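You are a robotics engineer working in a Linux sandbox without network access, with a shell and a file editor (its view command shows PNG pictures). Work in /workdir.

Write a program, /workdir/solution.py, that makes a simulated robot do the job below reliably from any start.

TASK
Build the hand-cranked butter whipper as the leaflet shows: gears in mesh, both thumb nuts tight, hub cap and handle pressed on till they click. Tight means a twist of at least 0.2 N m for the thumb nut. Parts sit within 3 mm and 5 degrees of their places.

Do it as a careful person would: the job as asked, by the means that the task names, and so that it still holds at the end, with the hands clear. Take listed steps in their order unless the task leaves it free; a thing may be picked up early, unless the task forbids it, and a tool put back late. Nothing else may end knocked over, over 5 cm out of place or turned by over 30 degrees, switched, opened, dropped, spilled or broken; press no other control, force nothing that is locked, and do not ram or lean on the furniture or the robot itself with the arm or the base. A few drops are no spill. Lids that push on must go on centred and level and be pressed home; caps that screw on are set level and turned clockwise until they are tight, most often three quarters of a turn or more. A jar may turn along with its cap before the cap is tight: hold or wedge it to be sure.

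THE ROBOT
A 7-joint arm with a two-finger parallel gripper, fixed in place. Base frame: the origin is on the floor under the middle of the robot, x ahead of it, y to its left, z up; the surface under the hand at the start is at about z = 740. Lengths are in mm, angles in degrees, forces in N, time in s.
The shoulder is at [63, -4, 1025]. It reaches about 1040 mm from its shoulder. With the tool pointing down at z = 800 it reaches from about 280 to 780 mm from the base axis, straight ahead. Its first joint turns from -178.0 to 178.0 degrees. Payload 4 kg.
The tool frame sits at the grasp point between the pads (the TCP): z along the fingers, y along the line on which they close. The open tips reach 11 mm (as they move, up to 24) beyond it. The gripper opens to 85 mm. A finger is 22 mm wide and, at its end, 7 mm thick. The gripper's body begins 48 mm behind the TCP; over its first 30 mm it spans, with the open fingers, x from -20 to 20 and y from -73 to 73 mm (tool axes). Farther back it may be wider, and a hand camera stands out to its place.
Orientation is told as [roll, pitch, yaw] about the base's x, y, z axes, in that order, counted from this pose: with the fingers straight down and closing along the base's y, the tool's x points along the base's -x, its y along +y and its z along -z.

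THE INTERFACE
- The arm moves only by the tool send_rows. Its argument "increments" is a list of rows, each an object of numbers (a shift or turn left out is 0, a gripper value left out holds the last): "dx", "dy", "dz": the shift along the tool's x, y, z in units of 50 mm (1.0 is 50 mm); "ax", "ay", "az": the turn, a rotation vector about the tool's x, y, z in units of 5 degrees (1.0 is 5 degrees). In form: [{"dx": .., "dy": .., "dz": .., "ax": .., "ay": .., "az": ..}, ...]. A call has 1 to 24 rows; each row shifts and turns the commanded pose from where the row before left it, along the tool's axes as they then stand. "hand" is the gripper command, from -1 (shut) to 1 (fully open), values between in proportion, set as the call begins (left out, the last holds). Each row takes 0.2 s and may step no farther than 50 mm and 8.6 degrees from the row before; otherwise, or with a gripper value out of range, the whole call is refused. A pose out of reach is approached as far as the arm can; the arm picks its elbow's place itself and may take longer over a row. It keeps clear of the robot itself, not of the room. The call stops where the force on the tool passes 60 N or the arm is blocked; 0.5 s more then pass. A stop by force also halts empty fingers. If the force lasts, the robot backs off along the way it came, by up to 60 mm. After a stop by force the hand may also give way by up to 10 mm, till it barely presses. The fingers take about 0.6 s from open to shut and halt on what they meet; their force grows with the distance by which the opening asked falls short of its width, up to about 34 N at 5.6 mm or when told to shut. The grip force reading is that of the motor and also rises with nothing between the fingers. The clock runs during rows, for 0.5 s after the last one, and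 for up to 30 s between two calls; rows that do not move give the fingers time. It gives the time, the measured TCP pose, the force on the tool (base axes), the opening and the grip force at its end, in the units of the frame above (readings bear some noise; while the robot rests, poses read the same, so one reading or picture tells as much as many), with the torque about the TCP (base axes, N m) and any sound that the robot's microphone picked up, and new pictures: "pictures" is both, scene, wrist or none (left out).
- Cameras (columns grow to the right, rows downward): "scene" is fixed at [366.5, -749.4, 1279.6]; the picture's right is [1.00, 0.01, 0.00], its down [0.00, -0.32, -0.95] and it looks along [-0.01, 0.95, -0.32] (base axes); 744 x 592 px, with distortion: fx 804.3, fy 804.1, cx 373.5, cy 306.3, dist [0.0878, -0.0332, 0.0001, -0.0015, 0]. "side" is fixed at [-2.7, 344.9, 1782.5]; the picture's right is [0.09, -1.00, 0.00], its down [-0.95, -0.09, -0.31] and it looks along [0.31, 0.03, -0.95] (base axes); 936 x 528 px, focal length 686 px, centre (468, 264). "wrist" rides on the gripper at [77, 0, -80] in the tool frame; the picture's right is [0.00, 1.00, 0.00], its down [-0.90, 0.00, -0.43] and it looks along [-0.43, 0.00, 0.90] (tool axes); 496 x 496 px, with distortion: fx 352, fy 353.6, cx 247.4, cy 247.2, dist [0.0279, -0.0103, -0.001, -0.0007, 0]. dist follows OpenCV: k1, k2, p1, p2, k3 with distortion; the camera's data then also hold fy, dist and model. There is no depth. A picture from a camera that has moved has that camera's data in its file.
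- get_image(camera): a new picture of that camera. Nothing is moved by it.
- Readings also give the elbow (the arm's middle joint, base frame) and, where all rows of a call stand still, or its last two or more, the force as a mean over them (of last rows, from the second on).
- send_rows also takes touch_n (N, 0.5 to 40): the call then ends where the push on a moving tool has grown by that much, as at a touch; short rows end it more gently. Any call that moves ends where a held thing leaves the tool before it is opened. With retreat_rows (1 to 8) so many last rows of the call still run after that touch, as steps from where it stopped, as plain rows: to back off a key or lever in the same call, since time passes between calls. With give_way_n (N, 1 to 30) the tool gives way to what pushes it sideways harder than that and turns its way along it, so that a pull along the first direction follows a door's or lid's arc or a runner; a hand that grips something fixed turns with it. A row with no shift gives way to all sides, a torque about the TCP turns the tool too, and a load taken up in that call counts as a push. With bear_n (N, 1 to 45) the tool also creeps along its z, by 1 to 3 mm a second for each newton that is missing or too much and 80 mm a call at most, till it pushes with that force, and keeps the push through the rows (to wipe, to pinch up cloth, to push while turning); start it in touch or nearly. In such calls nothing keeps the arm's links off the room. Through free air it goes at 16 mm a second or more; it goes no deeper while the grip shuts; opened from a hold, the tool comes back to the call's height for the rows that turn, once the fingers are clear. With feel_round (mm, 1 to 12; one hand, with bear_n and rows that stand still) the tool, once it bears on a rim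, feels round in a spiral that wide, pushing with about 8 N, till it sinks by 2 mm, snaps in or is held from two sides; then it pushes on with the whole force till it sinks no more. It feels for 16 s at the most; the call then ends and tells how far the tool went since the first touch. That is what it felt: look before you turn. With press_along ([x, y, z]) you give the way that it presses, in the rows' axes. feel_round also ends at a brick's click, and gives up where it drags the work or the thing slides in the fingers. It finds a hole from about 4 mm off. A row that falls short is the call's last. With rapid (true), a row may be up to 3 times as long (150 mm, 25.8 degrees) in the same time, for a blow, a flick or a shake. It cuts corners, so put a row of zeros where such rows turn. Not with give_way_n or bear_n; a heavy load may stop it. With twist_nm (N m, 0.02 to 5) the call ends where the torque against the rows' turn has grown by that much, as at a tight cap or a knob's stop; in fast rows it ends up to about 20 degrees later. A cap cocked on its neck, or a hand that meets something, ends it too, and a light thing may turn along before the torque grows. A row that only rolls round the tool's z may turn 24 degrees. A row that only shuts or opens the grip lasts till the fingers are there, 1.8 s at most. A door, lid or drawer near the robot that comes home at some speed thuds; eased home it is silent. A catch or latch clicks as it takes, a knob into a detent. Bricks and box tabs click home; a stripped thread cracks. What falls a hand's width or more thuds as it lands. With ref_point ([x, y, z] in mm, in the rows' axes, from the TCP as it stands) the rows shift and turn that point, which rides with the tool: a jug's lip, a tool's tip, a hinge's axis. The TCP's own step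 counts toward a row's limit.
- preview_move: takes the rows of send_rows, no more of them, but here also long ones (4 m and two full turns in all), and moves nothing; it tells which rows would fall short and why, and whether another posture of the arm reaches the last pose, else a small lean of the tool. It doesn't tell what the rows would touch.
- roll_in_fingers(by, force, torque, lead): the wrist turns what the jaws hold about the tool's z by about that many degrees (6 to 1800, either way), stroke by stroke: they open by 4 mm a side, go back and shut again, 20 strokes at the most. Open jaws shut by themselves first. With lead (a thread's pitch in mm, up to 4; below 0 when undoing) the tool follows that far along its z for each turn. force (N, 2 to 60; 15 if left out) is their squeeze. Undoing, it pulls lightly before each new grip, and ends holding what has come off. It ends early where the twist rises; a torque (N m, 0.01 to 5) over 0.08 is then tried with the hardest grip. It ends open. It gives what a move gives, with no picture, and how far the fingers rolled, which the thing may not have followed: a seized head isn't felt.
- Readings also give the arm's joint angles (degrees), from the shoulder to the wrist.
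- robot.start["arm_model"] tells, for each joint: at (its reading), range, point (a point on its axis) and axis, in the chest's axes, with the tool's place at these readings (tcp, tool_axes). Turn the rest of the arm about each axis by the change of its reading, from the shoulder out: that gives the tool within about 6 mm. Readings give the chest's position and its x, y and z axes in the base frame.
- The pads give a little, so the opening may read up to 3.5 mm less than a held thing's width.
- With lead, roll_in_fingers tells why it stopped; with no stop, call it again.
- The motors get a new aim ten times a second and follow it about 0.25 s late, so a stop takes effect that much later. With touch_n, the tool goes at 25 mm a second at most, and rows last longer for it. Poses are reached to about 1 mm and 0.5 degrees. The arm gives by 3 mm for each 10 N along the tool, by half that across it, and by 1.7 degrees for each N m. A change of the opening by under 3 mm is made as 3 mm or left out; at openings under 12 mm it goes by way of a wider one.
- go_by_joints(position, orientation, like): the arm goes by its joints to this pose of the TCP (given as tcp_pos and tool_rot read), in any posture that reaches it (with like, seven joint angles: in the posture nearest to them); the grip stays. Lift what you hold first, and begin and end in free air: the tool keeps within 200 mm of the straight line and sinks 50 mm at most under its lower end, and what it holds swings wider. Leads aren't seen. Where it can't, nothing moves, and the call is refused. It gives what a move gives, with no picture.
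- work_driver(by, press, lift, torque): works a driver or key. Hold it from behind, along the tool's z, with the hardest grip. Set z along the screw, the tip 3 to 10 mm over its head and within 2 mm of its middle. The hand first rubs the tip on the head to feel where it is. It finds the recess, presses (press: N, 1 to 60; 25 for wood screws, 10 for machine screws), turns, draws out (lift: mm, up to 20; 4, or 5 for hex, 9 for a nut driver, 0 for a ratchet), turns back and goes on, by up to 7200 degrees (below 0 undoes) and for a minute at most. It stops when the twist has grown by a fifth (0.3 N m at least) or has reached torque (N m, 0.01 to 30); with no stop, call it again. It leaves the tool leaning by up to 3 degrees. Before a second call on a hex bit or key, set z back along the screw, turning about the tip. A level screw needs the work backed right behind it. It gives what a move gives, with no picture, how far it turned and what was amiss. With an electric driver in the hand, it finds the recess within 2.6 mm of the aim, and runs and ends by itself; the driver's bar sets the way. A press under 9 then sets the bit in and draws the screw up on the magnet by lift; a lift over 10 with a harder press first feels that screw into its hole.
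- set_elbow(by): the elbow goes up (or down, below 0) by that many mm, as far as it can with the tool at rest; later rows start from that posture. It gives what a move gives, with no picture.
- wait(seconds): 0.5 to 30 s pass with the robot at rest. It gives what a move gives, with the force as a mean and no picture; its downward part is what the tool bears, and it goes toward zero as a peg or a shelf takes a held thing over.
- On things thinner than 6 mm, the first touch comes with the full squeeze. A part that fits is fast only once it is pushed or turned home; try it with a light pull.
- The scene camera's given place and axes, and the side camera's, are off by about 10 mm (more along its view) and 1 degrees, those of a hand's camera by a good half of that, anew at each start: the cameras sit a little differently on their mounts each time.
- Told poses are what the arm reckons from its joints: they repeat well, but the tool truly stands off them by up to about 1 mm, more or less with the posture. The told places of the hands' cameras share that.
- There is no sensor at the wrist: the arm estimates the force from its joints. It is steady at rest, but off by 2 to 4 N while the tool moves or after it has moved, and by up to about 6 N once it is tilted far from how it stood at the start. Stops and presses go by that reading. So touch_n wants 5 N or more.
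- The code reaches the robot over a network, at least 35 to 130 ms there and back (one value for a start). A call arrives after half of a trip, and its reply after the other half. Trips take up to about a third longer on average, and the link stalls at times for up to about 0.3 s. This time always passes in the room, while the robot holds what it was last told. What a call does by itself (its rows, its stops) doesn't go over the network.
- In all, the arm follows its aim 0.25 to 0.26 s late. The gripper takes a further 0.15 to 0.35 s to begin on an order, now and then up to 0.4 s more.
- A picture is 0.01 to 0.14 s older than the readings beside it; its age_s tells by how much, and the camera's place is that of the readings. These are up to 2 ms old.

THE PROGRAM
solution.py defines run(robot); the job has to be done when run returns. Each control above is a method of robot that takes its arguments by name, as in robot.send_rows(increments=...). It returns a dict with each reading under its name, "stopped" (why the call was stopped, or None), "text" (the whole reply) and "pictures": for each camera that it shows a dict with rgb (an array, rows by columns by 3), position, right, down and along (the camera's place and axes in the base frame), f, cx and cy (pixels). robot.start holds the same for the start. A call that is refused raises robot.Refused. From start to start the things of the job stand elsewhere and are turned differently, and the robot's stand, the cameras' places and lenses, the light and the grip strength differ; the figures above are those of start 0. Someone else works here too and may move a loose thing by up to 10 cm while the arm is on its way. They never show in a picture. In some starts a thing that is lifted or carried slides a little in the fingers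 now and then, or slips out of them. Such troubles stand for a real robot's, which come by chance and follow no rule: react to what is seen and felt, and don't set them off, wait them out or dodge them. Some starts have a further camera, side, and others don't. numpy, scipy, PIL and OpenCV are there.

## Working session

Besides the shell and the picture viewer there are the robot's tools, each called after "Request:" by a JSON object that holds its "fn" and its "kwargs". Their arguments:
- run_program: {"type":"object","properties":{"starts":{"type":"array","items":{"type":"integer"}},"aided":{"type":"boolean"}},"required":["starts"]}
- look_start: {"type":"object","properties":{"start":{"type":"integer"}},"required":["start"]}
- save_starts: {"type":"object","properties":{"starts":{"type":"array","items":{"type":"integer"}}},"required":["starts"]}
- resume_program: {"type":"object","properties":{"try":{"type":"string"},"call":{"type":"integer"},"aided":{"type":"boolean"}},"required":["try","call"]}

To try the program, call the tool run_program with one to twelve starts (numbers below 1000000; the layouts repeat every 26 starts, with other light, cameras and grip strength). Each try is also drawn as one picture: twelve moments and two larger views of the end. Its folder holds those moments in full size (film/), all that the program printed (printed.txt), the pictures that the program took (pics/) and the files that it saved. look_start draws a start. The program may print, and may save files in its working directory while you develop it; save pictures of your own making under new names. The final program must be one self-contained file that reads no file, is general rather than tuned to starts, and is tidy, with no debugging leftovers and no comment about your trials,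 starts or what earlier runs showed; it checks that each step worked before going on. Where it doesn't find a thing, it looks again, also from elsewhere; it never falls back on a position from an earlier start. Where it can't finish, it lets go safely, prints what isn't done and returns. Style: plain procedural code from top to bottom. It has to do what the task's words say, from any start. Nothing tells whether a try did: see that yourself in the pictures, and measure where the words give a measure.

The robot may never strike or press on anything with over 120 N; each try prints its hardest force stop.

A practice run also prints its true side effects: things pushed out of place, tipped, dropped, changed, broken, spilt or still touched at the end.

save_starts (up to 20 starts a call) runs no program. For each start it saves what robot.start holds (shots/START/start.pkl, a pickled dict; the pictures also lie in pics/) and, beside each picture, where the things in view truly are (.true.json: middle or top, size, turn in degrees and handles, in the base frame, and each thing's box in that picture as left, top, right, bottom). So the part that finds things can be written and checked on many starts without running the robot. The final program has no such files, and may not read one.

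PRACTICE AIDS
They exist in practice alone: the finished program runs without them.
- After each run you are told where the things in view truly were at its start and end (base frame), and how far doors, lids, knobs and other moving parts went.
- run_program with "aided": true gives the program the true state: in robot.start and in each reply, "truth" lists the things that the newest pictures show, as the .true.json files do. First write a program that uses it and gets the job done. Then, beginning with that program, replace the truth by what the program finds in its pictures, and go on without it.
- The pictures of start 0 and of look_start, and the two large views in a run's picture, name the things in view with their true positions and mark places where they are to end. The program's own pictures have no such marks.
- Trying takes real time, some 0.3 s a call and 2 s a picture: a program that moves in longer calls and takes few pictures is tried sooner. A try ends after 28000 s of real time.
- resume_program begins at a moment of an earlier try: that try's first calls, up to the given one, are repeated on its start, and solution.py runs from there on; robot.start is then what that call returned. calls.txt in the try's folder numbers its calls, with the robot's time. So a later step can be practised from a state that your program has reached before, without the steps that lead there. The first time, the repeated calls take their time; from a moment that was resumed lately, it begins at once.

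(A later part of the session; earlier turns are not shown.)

View /workdir/tmp/a.jpg

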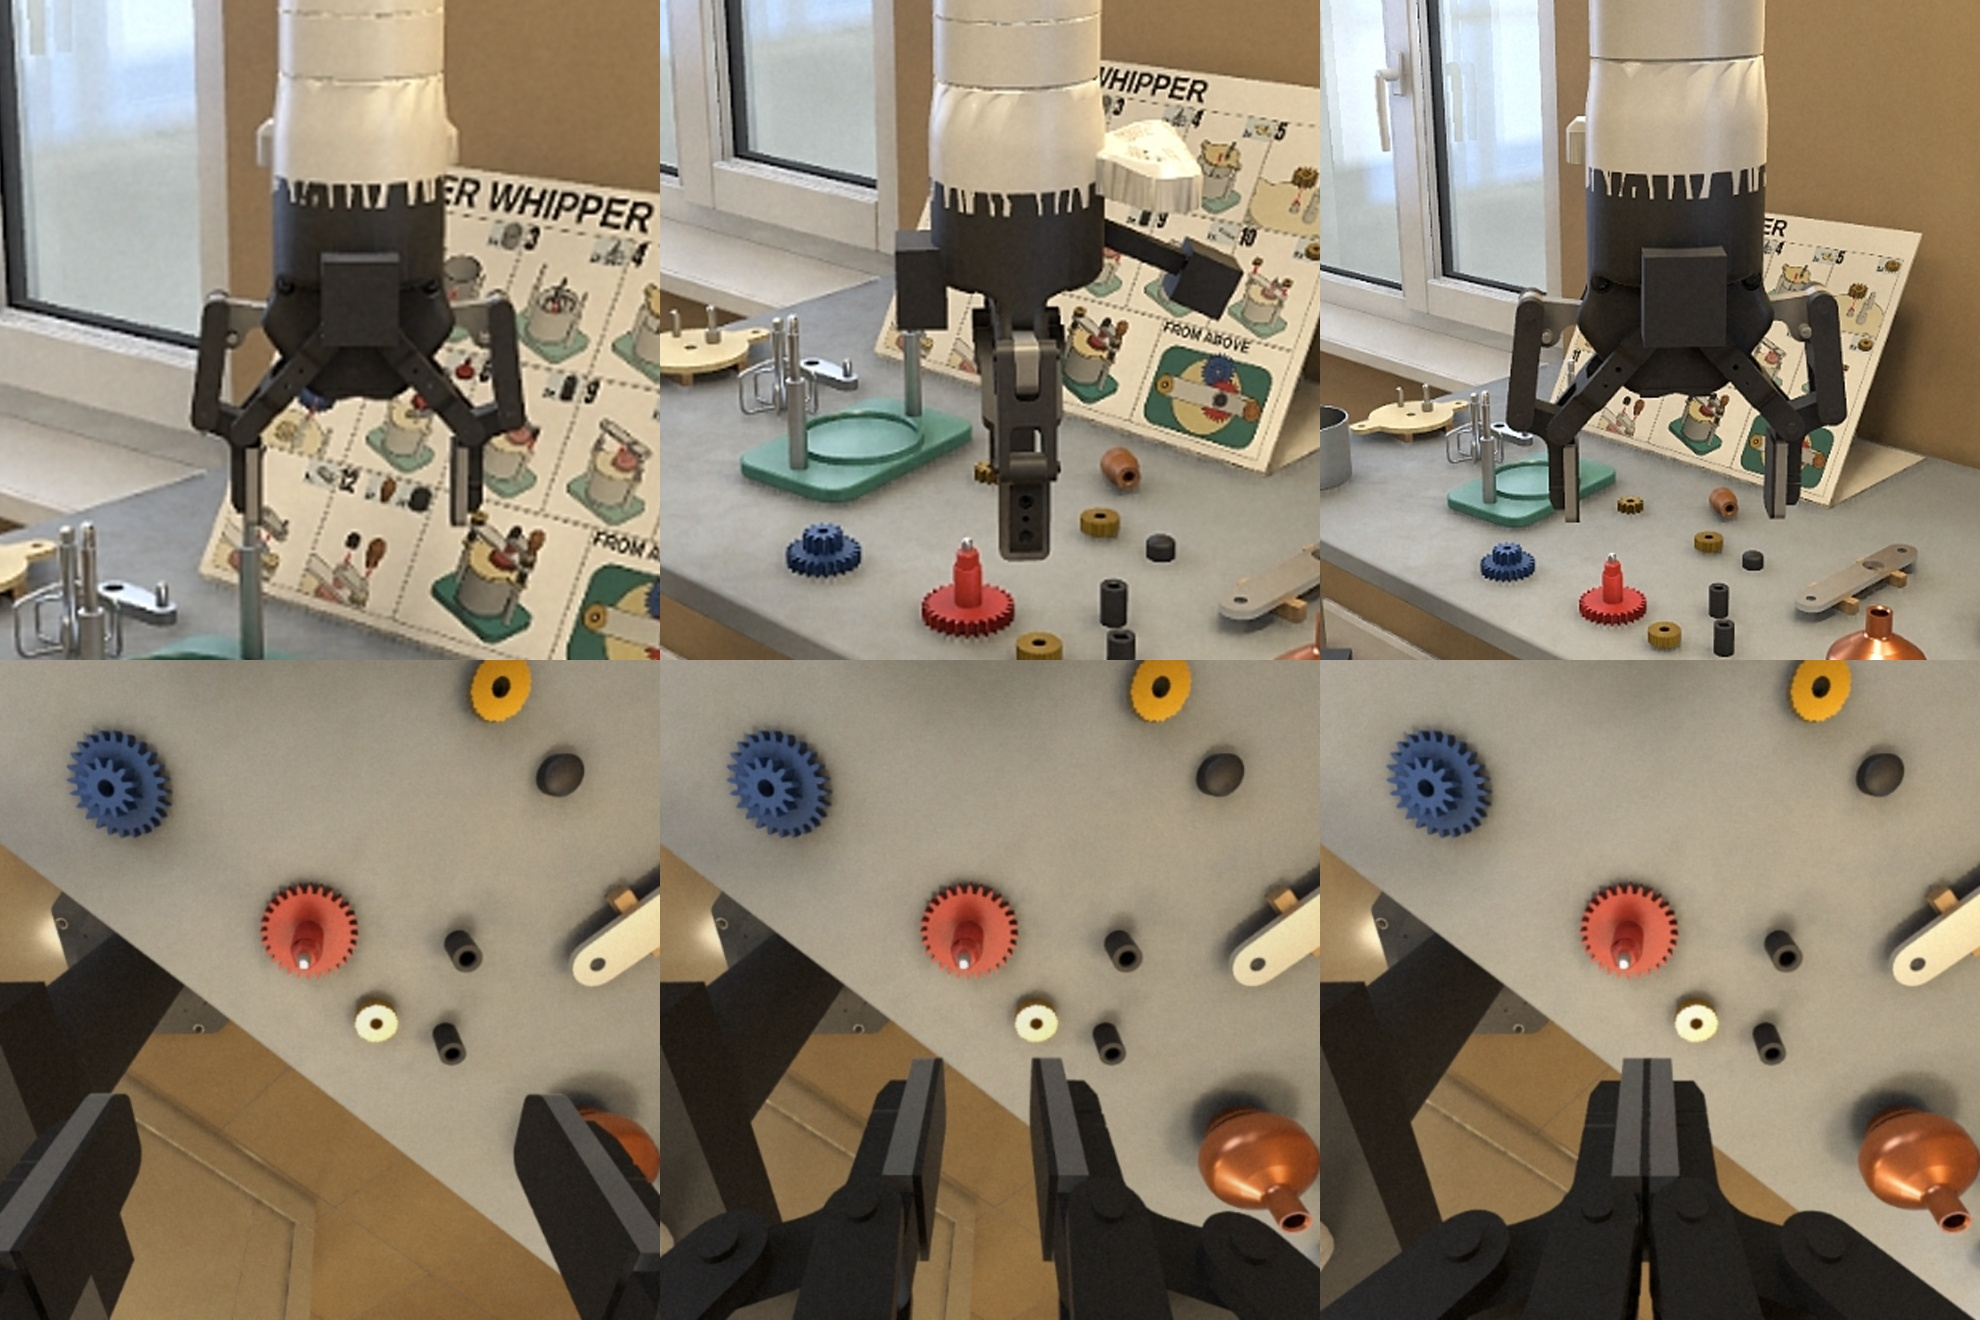

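```bash
cd /workdir; cat > dev/base0.py <<'E'
import numpy as np, cv2, pickle
from scipy.spatial.transform import Rotation as Rot
R0=np.diag([-1.,1.,-1.])
class S: shots=[]
def rot_of(rpy): return Rot.from_euler('xyz',rpy,degrees=True).as_matrix()@R0
def rpy_of(R): return Rot.from_matrix(R@R0).as_euler('xyz',degrees=True)
def down(yaw): return rot_of([0,0,yaw])
def Rz(a): return Rot.from_euler('z',a,degrees=True).as_matrix()
def begin(robot):
    S.robot=robot; r=robot.start; S.r=r; S.p=np.array(r['tcp_pos'],float); S.R=rot_of(r['tool_rot']); S.shots=[]
def split(R):
    z=R[:,2]; ax=np.cross([0,0,-1],z); s=np.linalg.norm(ax)
    lean=ax/s*np.arctan2(s,-z[2]) if s>1e-9 else np.zeros(3)
    M=Rot.from_rotvec(-lean).as_matrix()@R@R0
    return lean,np.degrees(np.arctan2(M[1,0],M[0,0]))
def az(p): return np.degrees(np.arctan2(p[1],p[0]-60))
def unwrap(yaw,p): return az(p)-180+(yaw-az(p))%360-180
def path(p0,Ra,p,R,step=45.,ang=8.):
    l0,y0=split(Ra); l1,y1=split(R); y0=unwrap(y0,p0); y1=unwrap(y1,p)
    n=int(max(1,np.ceil(np.linalg.norm(p-p0)/step),np.ceil((abs(y1-y0)+np.degrees(np.linalg.norm(l1-l0)))/ang)))
    return [(p0+(p-p0)*t,Rot.from_rotvec(l0+(l1-l0)*t).as_matrix()@down(y0+(y1-y0)*t)) for t in np.arange(1,n+1)/n]
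def rows_of(poses):
    rows=[];p0,Ra=S.p,S.R
    for p,R in poses:
        d=Ra.T@(p-p0)/50; a=Rot.from_matrix(Ra.T@R).as_rotvec(degrees=True)/5
        rows.append(dict(zip(('dx','dy','dz','ax','ay','az'),map(float,[*d,*a])))); p0,Ra=p,R
    return rows
def go(*way,**kw):
    poses=[];p0,Ra=S.p,S.R
    for p,R in way:
        p=np.array(p,float); poses+=path(p0,Ra,p,R); p0,Ra=p,R
    while poses:
        part,poses=poses[:24],poses[24:]
        r=S.robot.send_rows(increments=rows_of(part),**kw); S.r=r; S.p,S.R=part[-1]
        if r['stopped'] or np.linalg.norm(S.p-r['tcp_pos'])>5:
            print('SHORT',np.round(S.p),r['tcp_pos'],r['stopped'],r['joint angles']); S.p=np.array(r['tcp_pos'],float); S.R=rot_of(r['tool_rot']); return False
    return True
def snap(tag,hand=None):
    r=S.robot.send_rows(increments=[{}],pictures='wrist',**({} if hand is None else dict(hand=hand))); S.r=r
    d={k:r[k] for k in ('tcp_pos','tool_rot','finger_gap','joint angles')}; d.update(r['pictures']['wrist']); d['tag']=tag
    d['rgb']=cv2.imencode('.png',d['rgb'])[1]; S.shots.append(d)
def save(name='shots.pkl'): pickle.dump(S.shots,open(name,'wb'))
CAMP=np.array([77,0,-80.]); CAMR=np.array([[0,1,0],[-0.9028,0,-0.4302],[-0.4302,0,0.9028]]).T
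def box(x0,x1,y0,y1,z0,z1,d=10):
    g=[np.linspace(a,b,int((b-a)/d)+2) for a,b in ((x0,x1),(y0,y1),(z0,z1))]
    return np.stack(np.meshgrid(*g),-1).reshape(-1,3)
HAND=np.vstack([box(-11,11,42,56,-30,11),box(-11,11,-56,-42,-30,11),box(-20,20,-74,74,-95,-33),box(-58,40,-38,38,-300,-85,20),box(40,102,-20,20,-125,-76),box(35,80,-45,45,-165,-128)])
def clearance(p,R,cyl,leaf):
    P=HAND@R.T+p; c=P[:,2].min()-740
    for x,y,r,top in cyl: c=min(c,np.maximum(np.hypot(P[:,0]-x,P[:,1]-y)-r,P[:,2]-top).min())
    A,B,n=leaf; t=(P-A)@(B-A)/np.linalg.norm(B-A)
    return min(c,np.maximum((P-A)@n,np.maximum(-t,t-np.linalg.norm(B-A))).min())
E
cat dev/base0.py > solution.py; cat >> solution.py <<'E'
def run(robot):
    begin(robot)
    A=np.array([307,793,740.]);B=np.array([571,490,740.]);U=np.array([116,109,264.])
    n=np.cross(B-A,U); n/=np.linalg.norm(n); n*=np.sign(n[2]); leaf=(A,B,n)
    T={'bar':(603,305,755,82,758),'cap':(517,360,748,10,753),'nut':(479,398,748,14,753),'handle':(504,481,753,20,766),'pinion':(408,498,746,14,750),
       'sleeve':(475,267,755,9,766),'red':(383,277,765,30,794),'blue':(287,360,752,26,763),
       'base':(305,546,760,100,760),'post':(262,492,850,7,874),'beater':(233,653,785,35,820),'crank':(273,722,750,36,766),'lid':(148,766,765,81,792),'bowl':(53,608,780,46,810)}
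    cyl=[(x,y,r,top) for x,y,z,r,top in T.values()]+[(348,600,7,874),(472,201,9,766),(424,217,14,753),(560,110,45,825),(660,70,40,825),(750,185,60,850)]
    for h in (1,0.4,-0.2,-0.7,1): snap('fingers',h)
    for name,(x,y,z,r,top) in T.items():
        tgt=np.array([x,y,z],float); picks=[]
        big={'bar':175,'base':240,'lid':175,'bowl':165,'beater':150}.get(name,125)
        for el,want in ((88,-180),(55,-90),(55,-270),(35,-180),(35,0)):
            best=None
            for a in range(0,360,15):
              for off in (-15,0,12):
                for dist in (big,big+20,big+45):
                    e=np.radians(el); aa=np.radians(a)
                    v=np.array([np.cos(e)*np.cos(aa),np.cos(e)*np.sin(aa),np.sin(e)])
                    for flip in (1,-1):
                        rt=flip*np.array([-np.sin(aa),np.cos(aa),0])
                        along=Rot.from_rotvec(rt*np.radians(-15+off)).as_matrix()@-v
                        R=np.column_stack([rt,np.cross(along,rt),along])@CAMR.T; p=tgt+v*dist-R@CAMP
                        w=p-R[:,2]*310; lean,yaw=split(R); rel=unwrap(yaw,p)-az(p)
                        if not(330<np.linalg.norm(w-[60,0,1025])<705) or not -325<rel<-35 or np.linalg.norm(lean)>0.9: continue
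                        cost=abs((a-az(tgt)-want+180+180)%360-180)+dist-big+abs(off)+np.degrees(np.linalg.norm(lean))
                        if best is not None and cost>=best[0]: continue
                        if min(clearance(p+[0,0,h],R,cyl,leaf) for h in (0,40,80))<12: continue
                        best=(cost,p,R)
            if best is None: print('none',name,el,want); continue
            picks.append(best[1:])
        for p,R in picks:
            hi=lambda q: np.array([q[0],q[1],max(q[2],915)])
            way=[(hi(S.p),S.R),(hi(p),R),(p,R)]
            pr=S.robot.preview_move(increments=rows_of([(hi(S.p),S.R)]+path(hi(S.p),S.R,hi(p),R,200,40)+[(p,R)]))
            if 'every row' not in pr['text']: print(name,pr['text'][:100]); continue
            if min(clearance(a,b,cyl,leaf) for a,b in path(hi(S.p),S.R,hi(p),R))<8: print('hit',name); continue
            if go(*way): snap(name)
        save()
E
```

```text
(no output)
```

Request:
{"fn": "run_program", "kwargs": {"starts": [0], "aided": true}}

```text
start 0: the program ran to its end; ended at 540 s after 250 calls; force stops 0; side effects: none; picture: runs/006_start0/film.png
truly, at the start (base frame, mm): whipper base middle [305.0, 546.0, 807.0], turned -129.0 degrees; whipper bowl middle [53.0, 608.0, 775.0], turned 44.0 degrees; geared lid middle [148.0, 766.0, 772.0], turned 36.0 degrees; bridge bar middle [603.0, 305.0, 755.0], turned 43.0 degrees; wire beater middle [233.0, 653.0, 780.0], turned 28.0 degrees; brass pinion middle [408.0, 498.0, 745.0], turned -136.0 degrees; blue double gear middle [287.0, 360.0, 751.0], turned 127.0 degrees; red crank gear middle [383.0, 277.0, 767.0], turned -106.0 degrees; crank arm middle [273.0, 722.0, 753.0], turned -48.0 degrees; black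 spacer sleeve middle [472.0, 201.0, 753.0], turned 69.0 degrees; black spacer sleeve middle [475.0, 267.0, 753.0], turned 85.0 degrees; thumb nut middle [424.0, 217.0, 746.0], turned 47.0 degrees; thumb nut middle [479.0, 398.0, 746.0], turned 141.0 degrees; black hub cap middle [517.0, 360.0, 746.0], turned 102.0 degrees; wooden crank handle middle [504.0, 481.0, 753.0], turned 101.0 degrees; bar rest middle [603.0, 305.0, 746.0], turned -47.0 degrees
truly, at the end (base frame, mm): whipper base middle [305.0, 546.0, 807.0], turned -129.0 degrees; whipper bowl middle [53.0, 608.0, 775.0], turned 44.0 degrees; geared lid middle [148.0, 766.0, 772.0], turned 36.0 degrees; bridge bar middle [603.0, 305.0, 755.0], turned 43.0 degrees; wire beater middle [233.0, 653.0, 780.0], turned 28.0 degrees; brass pinion middle [408.0, 498.0, 745.0], turned -136.0 degrees; blue double gear middle [287.0, 360.0, 751.0], turned 127.0 degrees; red crank gear middle [383.0, 277.0, 767.0], turned -106.0 degrees; crank arm middle [273.0, 722.0, 753.0], turned -48.0 degrees; black spacer sleeve middle [472.0, 201.0, 753.0], turned 69.0 degrees; black spacer sleeve middle [475.0, 267.0, 753.0], turned 85.0 degrees; thumb nut middle [424.0, 217.0, 746.0], turned 47.0 degrees; thumb nut middle [479.0, 398.0, 746.0], turned 141.0 degrees; black hub cap middle [517.0, 360.0, 746.0], turned 102.0 degrees; wooden crank handle middle [504.0, 481.0, 753.0], turned 101.0 degrees; lid rest middle [148.0, 766.0, 746.0], turned -54.0 degrees
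sleeve would fall short: row 5, 6 (row 5: joint 6 at its end (1 is at the shoulder); short by 3.0 mm and 11
SHORT [219. 592. 915.] [223.1, 595.8, 912.5] None [79.6, 41.1, 10.1, 72.5, -8.8, 57.4, -0.6]
none crank 88 -180
```

```bash
cd /workdir; ls runs/006_start0; cat > dev/util.py <<'E'
import pickle,numpy as np,cv2,sys
sys.path.insert(0,'/workdir/dev')
def load(f):
    L=pickle.load(open(f,'rb'))
    for d in L: d['rgb']=cv2.imdecode(d['rgb'],1)
    return L
def sheet(ims,n,f,size=None):
    ims=[cv2.resize(i,(size,size),interpolation=cv2.INTER_AREA if size<i.shape[0] else cv2.INTER_CUBIC) if size else i for i in ims]
    while len(ims)%n: ims.append(ims[0]*0)
    cv2.imwrite(f,np.ascontiguousarray(np.vstack([np.hstack(ims[i:i+n]) for i in range(0,len(ims),n)])[:,:,::-1]))
def label(im,t):
    im=np.ascontiguousarray(im).copy(); cv2.putText(im,str(t),(5,22),0,0.7,(255,255,0),2); return im
E
python3 -c "
import sys; sys.path.insert(0,'dev')
from util import *
L=load('runs/006_start0/shots.pkl')
print([(i,d['tag']) for i,d in enumerate(L)])
sel=[i for i,d in enumerate(L) if d['tag'] in ('base','post','beater','lid','bowl')]
sheet([label(L[i]['rgb'],i) for i in sel],5,'tmp/a.jpg',400)
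"
```

```text
calls.txt
film
film.png
pics
printed.txt
shots.pkl
solution.py
[(0, 'fingers'), (1, 'fingers'), (2, 'fingers'), (3, 'fingers'), (4, 'fingers'), (5, 'bar'), (6, 'bar'), (7, 'bar'), (8, 'bar'), (9, 'bar'), (10, 'cap'), (11, 'cap'), (12, 'cap'), (13, 'cap'), (14, 'cap'), (15, 'nut'), (16, 'nut'), (17, 'nut'), (18, 'nut'), (19, 'nut'), (20, 'handle'), (21, 'handle'), (22, 'handle'), (23, 'handle'), (24, 'handle'), (25, 'pinion'), (26, 'pinion'), (27, 'pinion'), (28, 'pinion'), (29, 'pinion'), (30, 'sleeve'), (31, 'sleeve'), (32, 'sleeve'), (33, 'sleeve'), (34, 'red'), (35, 'red'), (36, 'red'), (37, 'red'), (38, 'red'), (39, 'blue'), (40, 'blue'), (41, 'blue'), (42, 'blue'), (43, 'blue'), (44, 'base'), (45, 'base'), (46, 'base'), (47, 'base'), (48, 'base'), (49, 'post'), (50, 'post'), (51, 'post'), (52, 'post'), (53, 'post'), (54, 'beater'), (55, 'beater'), (56, 'beater'), (57, 'beater'), (58, 'crank'), (59, 'crank'), (60, 'crank'), (61, 'crank'), (62, 'lid'), (63, 'lid'), (64, 'lid'), (65, 'lid'), (66, 'lid'), (67, 'bowl'), (68, 'bowl'), (69, 'bowl'), (70, 'bowl'), (71, 'bowl')]
```

View /workdir/tmp/a.jpg

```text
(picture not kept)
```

```bash
cd /workdir; python3 -c "
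import sys; sys.path.insert(0,'dev')
from util import *
L=load('runs/006_start0/shots.pkl')
T={'bar':(603,305,755,110),'cap':(517,360,748,25),'nut':(479,398,748,25),'handle':(504,481,753,30),'pinion':(408,498,746,25),'sleeve':(475,267,755,25),'red':(383,277,765,45),'blue':(287,360,752,35),'crank':(273,722,750,48)}
ims=[]
for n in ('cap','nut','handle','pinion','sleeve','red','blue','crank'):
  idx=[i for i,d in enumerate(L) if d['tag']==n]
  for i in (idx[0],idx[1],idx[-1]):
    c=L[i]; q=np.array(T[n][:3])-c['position']; z=q@c['along']; u=c['cx']+c['f']*(q@c['right'])/z; v=c['cy']+c['f']*(q@c['down'])/z
    s=160/(T[n][3]*c['f']/z)
    ims.append(label(cv2.warpAffine(c['rgb'],np.array([[-s,0,160+s*u],[0,-s,160+s*v]]),(320,320),flags=cv2.INTER_CUBIC),i))
sheet(ims,6,'tmp/a.jpg')
"
```

```text
(no output)
```

View /workdir/tmp/a.jpg

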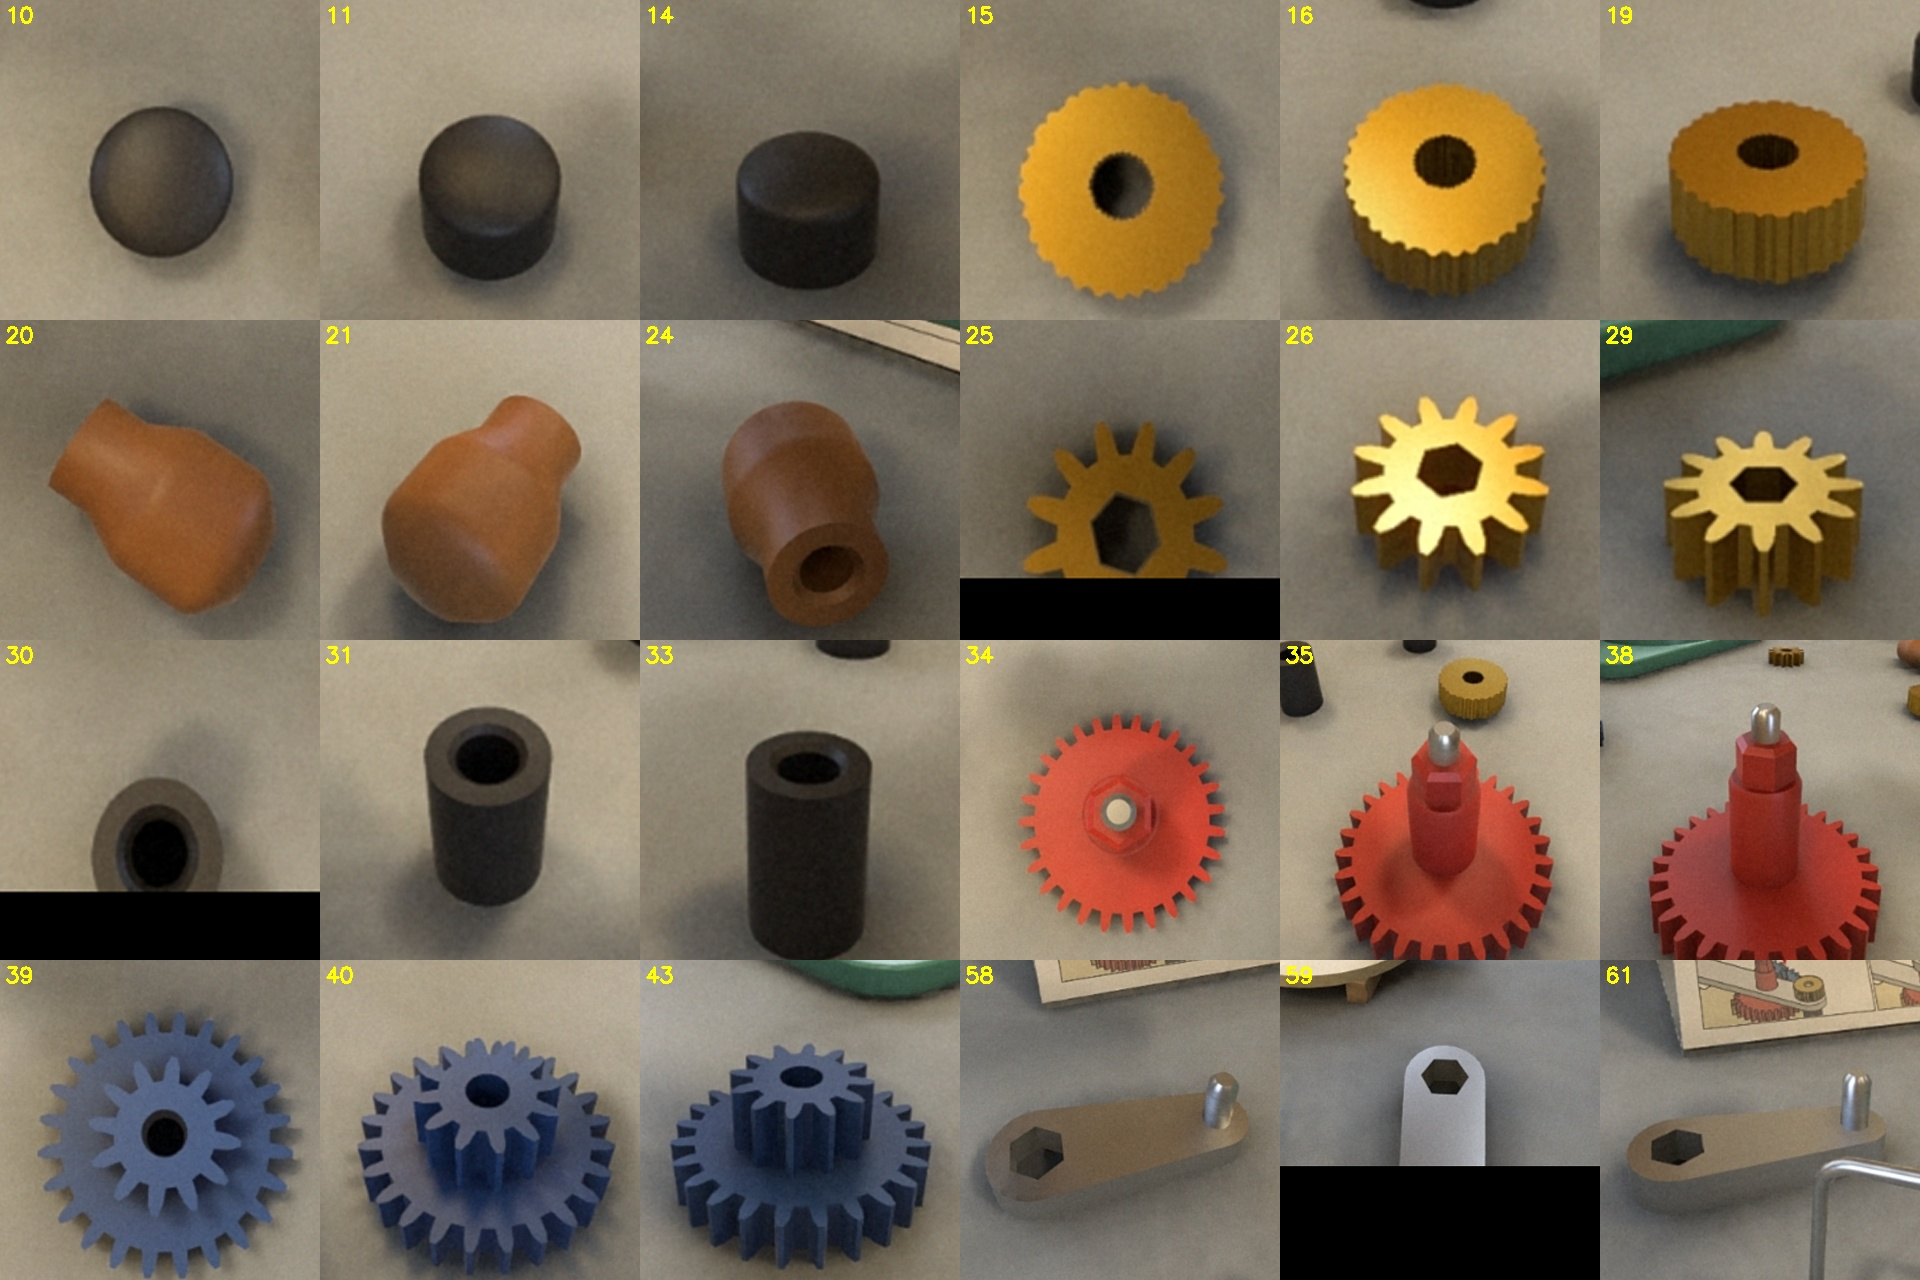

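```bash
cd /workdir; cat > dev/sift_cal.py <<'E'
import sys; sys.path.insert(0,'/workdir/dev')
from util import *
from base0 import *
from scipy.optimize import least_squares
L=load(sys.argv[1])
K=np.array([[352,0,247.4],[0,353.6,247.2],[0,0,1]]); D=L[0]['dist']
def camR(d):
    U,_,V=np.linalg.svd(np.column_stack([d['right'],d['down'],d['along']])); return U@V
print('mount',np.mean([rot_of(d['tool_rot']).T@(d['position']-d['tcp_pos']) for d in L],0)); print(np.mean([rot_of(d['tool_rot']).T@camR(d) for d in L],0))
sift=cv2.SIFT_create(1500,contrastThreshold=0.02)
mask=np.full((496,496),255,np.uint8); mask[310:,:125]=0; mask[310:,370:]=0
F=[]
for d in L:
    k,de=sift.detectAndCompute(cv2.cvtColor(d['rgb'],cv2.COLOR_RGB2GRAY),mask)
    uv=np.array([p.pt for p in k])-0.25; n=cv2.undistortPoints(uv[:,None],K,D)[:,0]
    F.append((np.c_[n,np.ones(len(n))],de))
Rs=np.array([camR(d) for d in L]); Ps=np.array([d['position'] for d in L])
bf=cv2.BFMatcher(); M=[]
for i in range(4,len(L)):
  for j in range(i+1,len(L)):
    if np.linalg.norm(Ps[i]-Ps[j])<30: continue
    for a,b in bf.knnMatch(F[i][1],F[j][1],k=2):
        if a.distance<0.6*b.distance: M.append((i,j,*F[i][0][a.queryIdx],*F[j][0][a.trainIdx]))
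M=np.array(M); I=M[:,0].astype(int); J=M[:,1].astype(int); A=M[:,2:5]; B=M[:,5:8]
def res(x,per=None):
    R=Rs@Rot.from_rotvec(x[3:6],degrees=True).as_matrix(); P=Ps+Rs@x[:3]
    a=np.einsum('nij,nj->ni',R[I],A); b=np.einsum('nij,nj->ni',R[J],B); t=P[J]-P[I]
    a/=np.linalg.norm(a,axis=1)[:,None]; b/=np.linalg.norm(b,axis=1)[:,None]
    return 352*np.sum(np.cross(a,b)*t,1)/np.sqrt(np.sum(np.cross(a,t)**2,1)+np.sum(np.cross(b,t)**2,1))
x=np.zeros(6)
for s in (5,2,0.7):
    x=least_squares(res,x,loss='cauchy',f_scale=s).x; r=res(x); print(np.round(x,2),len(r),np.median(abs(r)),np.mean(abs(r)<1))
E
python3 dev/sift_cal.py runs/006_start0/shots.pkl
```

```text
mount [ 7.67892336e+01 -2.75146288e-02 -8.02951746e+01]
[[ 1.04357425e-03 -9.02736848e-01 -4.30190895e-01]
 [ 9.99998943e-01  7.04790415e-04  9.46983562e-04]
 [-5.51697599e-04 -4.30191540e-01  9.02736888e-01]]
[ 0.49 -3.53 12.07 -0.8  -0.25  0.05] 9777 21.64041462935857 0.3321059629743275
[ 1.29 -1.11 11.01 -0.65 -0.36  0.04] 9777 21.93698841392526 0.33998158944461493
[ 1.36 -0.77 10.9  -0.62 -0.36  0.04] 9777 21.92584157394829 0.3401861511711159
```

```bash
cd /workdir; cat > dev/meas.py <<'E'
import sys; sys.path.insert(0,'/workdir/dev')
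from util import *
from base0 import *
L=load('/workdir/runs/006_start0/shots.pkl')
K=np.array([[352,0,247.4],[0,353.6,247.2],[0,0,1]]); D=L[0]['dist']
X=np.array([1.36,-0.77,10.9,-0.62,-0.36,0.04])
def cam(d):
    U,_,V=np.linalg.svd(np.column_stack([d['right'],d['down'],d['along']])); R=U@V
    return R@Rot.from_rotvec(X[3:],degrees=True).as_matrix(), d['position']+R@X[:3]
def proj(d,P):
    R,p=cam(d); q=(P-p)@R; x=q[...,0]/q[...,2]; y=q[...,1]/q[...,2]; r2=x*x+y*y; k=1+D[0]*r2+D[1]*r2*r2
    return np.stack([352*(x*k+2*D[2]*x*y+D[3]*(r2+2*x*x))+247.4,353.6*(y*k+D[2]*(r2+2*y*y)+2*D[3]*x*y)+247.2],-1)
def plane(d,o,a,b,ra,rb,s,tick=10):
    A,B=np.meshgrid(np.arange(ra[0],ra[1],1/s),np.arange(rb[1],rb[0],-1/s))
    uv=proj(d,np.array(o)+A[...,None]*a+B[...,None]*b).astype(np.float32)
    im=cv2.remap(d['rgb'],uv[...,0],uv[...,1],cv2.INTER_CUBIC)
    im=(255*(im/255.)**0.8).astype(np.uint8); g=im.copy()
    for t in range(-200,200,tick):
        if ra[0]<=t<ra[1]: cv2.line(g,(int(round((t-ra[0])*s)),0),(int(round((t-ra[0])*s)),9999),(0,255,255),1); cv2.putText(im,str(t),(int((t-ra[0])*s)+2,im.shape[0]-4),0,0.4,(255,255,0),1)
        if rb[0]<=t<rb[1]: cv2.line(g,(0,int(round((rb[1]-t)*s))),(9999,int(round((rb[1]-t)*s))),(0,255,255),1); cv2.putText(im,str(t),(2,int((rb[1]-t)*s)-2),0,0.4,(255,255,0),1)
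    return cv2.addWeighted(im,0.75,g,0.25,0)
def top(i,o,yaw,ra,rb,s,tick=10): R=Rz(yaw); return plane(L[i],o,R[:,0],R[:,1],ra,rb,s,tick)
def side(i,o,ra,rb,s,tick=5):
    v=cam(L[i])[1]-o; a=np.array([-v[1],v[0],0]); a/=np.linalg.norm(a); return plane(L[i],o,a,np.array([0,0,1.]),ra,rb,s,tick)
def row(ims):
    h=max(i.shape[0] for i in ims); return np.hstack([np.pad(i,((0,h-i.shape[0]),(0,4),(0,0))) for i in ims])
def col(ims,f):
    w=max(i.shape[1] for i in ims); cv2.imwrite(f,np.vstack([np.pad(i,((0,4),(0,w-i.shape[1]),(0,0))) for i in ims])[:,:,::-1])
E
python3 -c "
import sys; sys.path.insert(0,'dev')
from meas import *
col([row([top(46,(305,546,752),-129,(-95,95),(-62,62),5),top(62,(148,766,757),36,(-90,90),(-60,60),5)]),
row([top(5,(603,305,758),43,(-90,90),(-20,20),5),top(58,(273,722,750),-48,(-42,42),(-20,20),6),top(59,(273,722,750),-48,(-42,42),(-20,20),6)]),
row([top(34,(383,277,750),-106,(-32,32),(-32,32),8,5),top(39,(287,360,763),127,(-30,30),(-30,30),8,5),top(26,(408,498,750),-136,(-16,16),(-16,16),14,5),top(15,(479,398,753),141,(-16,16),(-16,16),14,5)])],'tmp/a.jpg')
"
```

```text
(no output)
```

View /workdir/tmp/a.jpg

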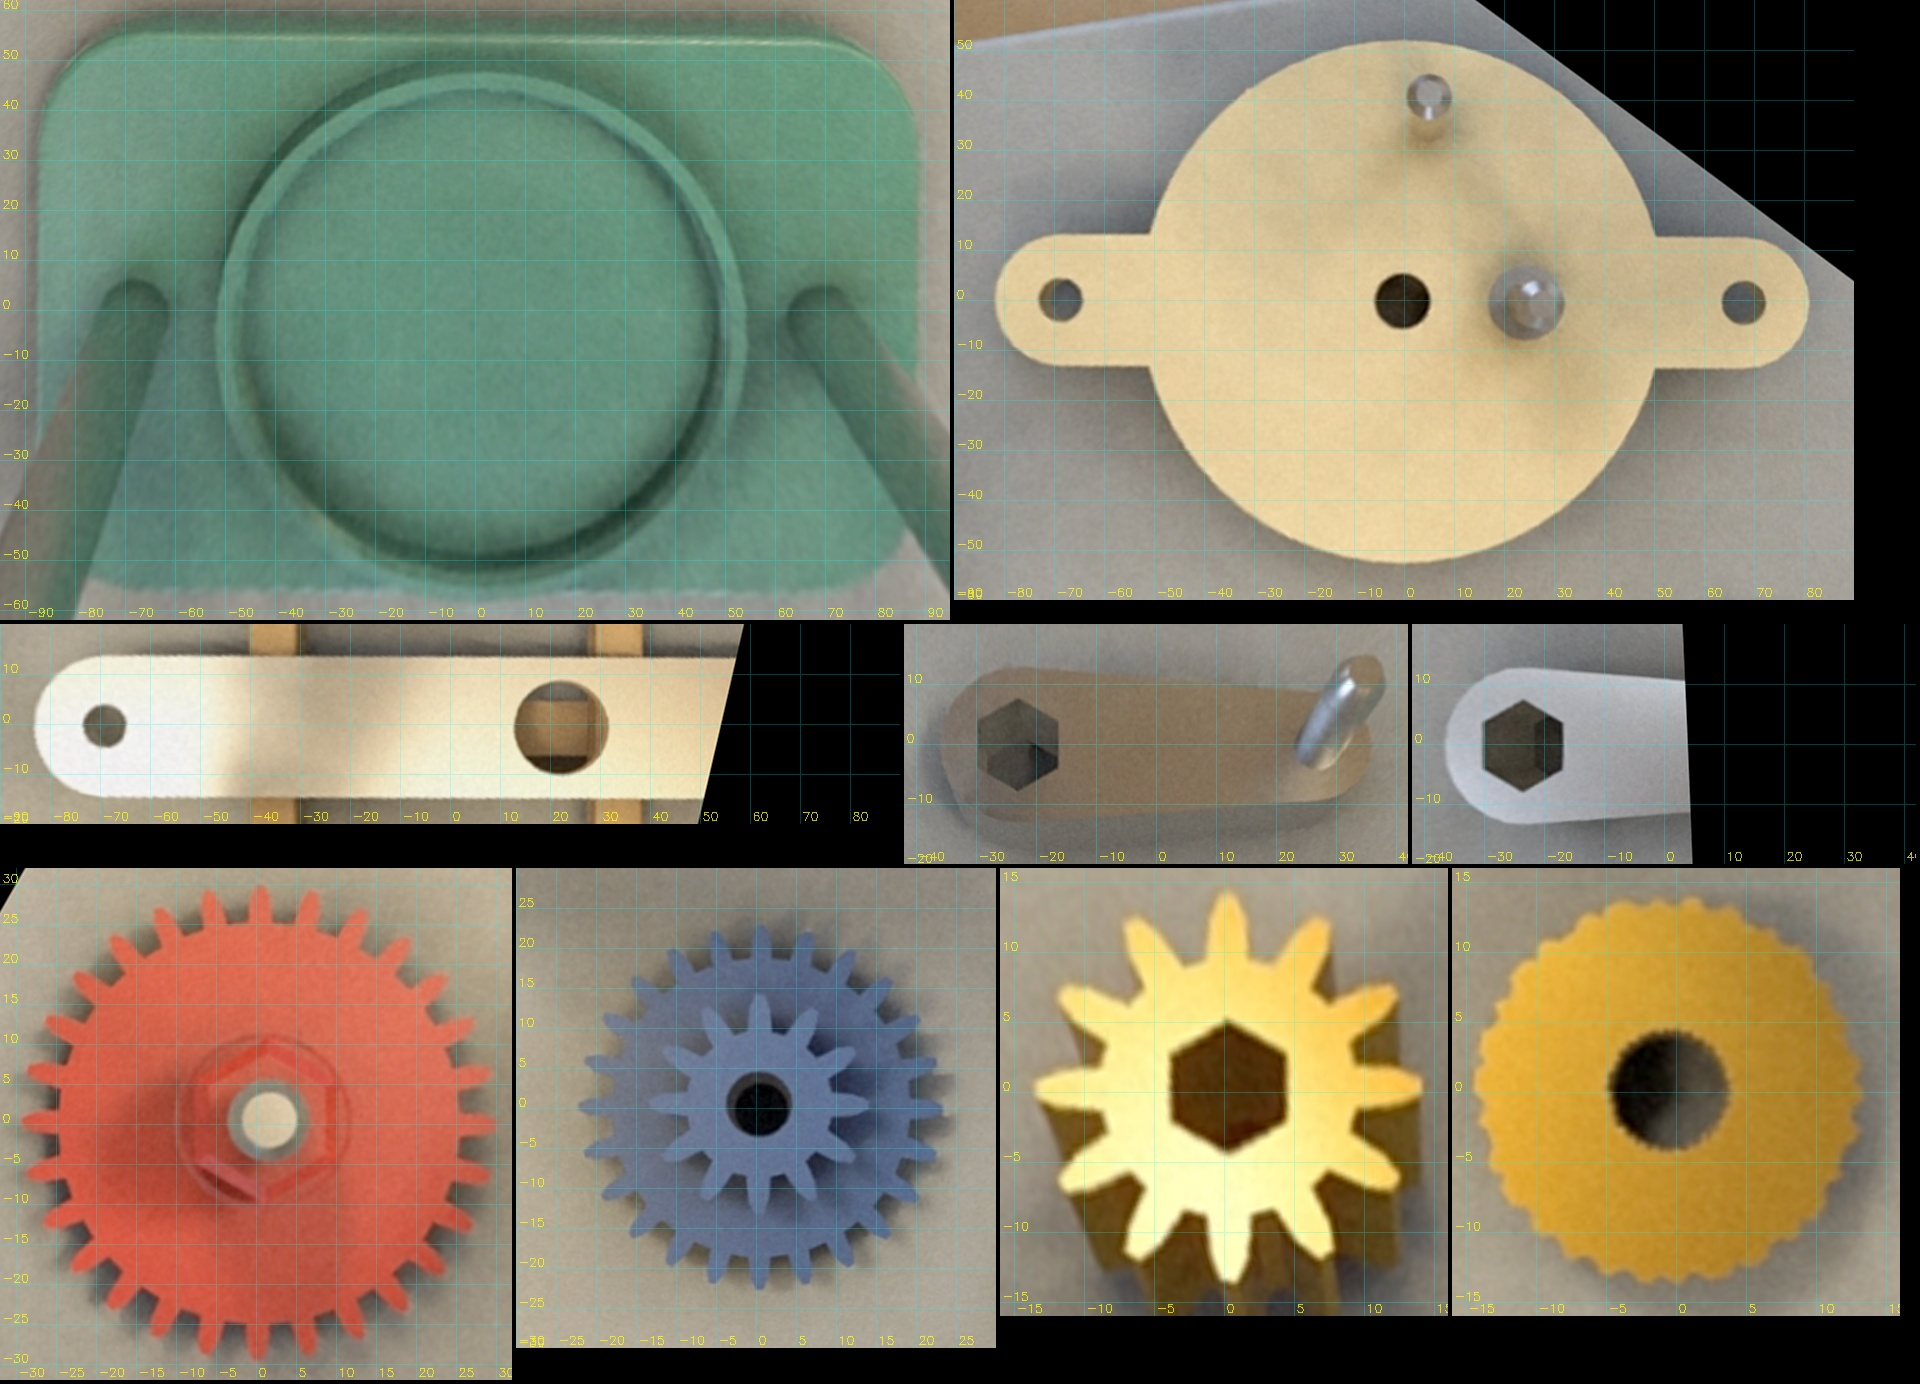

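```bash
cd /workdir; python3 -c "
import sys; sys.path.insert(0,'dev')
from meas import *
A=np.array
post=A([305,546,740])+Rz(-129)@[68,0,0]; post2=A([305,546,740])+Rz(-129)@[-68,0,0]
lid=A([148,766,752]); 
hd=Rz(101)[:,0]
col([row([side(52,post,(-12,12),(55,140),9),side(53,post,(-12,12),(55,140),9),side(47,post2,(-12,12),(0,140),5.4),side(56,A([233,653,740]),(-40,40),(-5,85),8.4),side(38,A([383,277,740]),(-32,32),(-18,60),8)]),
row([side(66,lid+Rz(36)@[23.5,0,0],(-12,12),(-3,45),10),side(65,lid+Rz(36)@[5,35.6,0],(-12,12),(-3,45),10),side(61,A([273,722,740])+Rz(-48)@[25,0,0],(-14,14),(-8,32),10),side(68,A([53,608,740]),(-12,12),(-5,40),10),side(43,A([287,360,740]),(-28,28),(-18,35),8),top(20,(504,481,753),101,(-20,20),(-20,20),12,5)])],'tmp/a.jpg')
"
```

```text
(no output)
```

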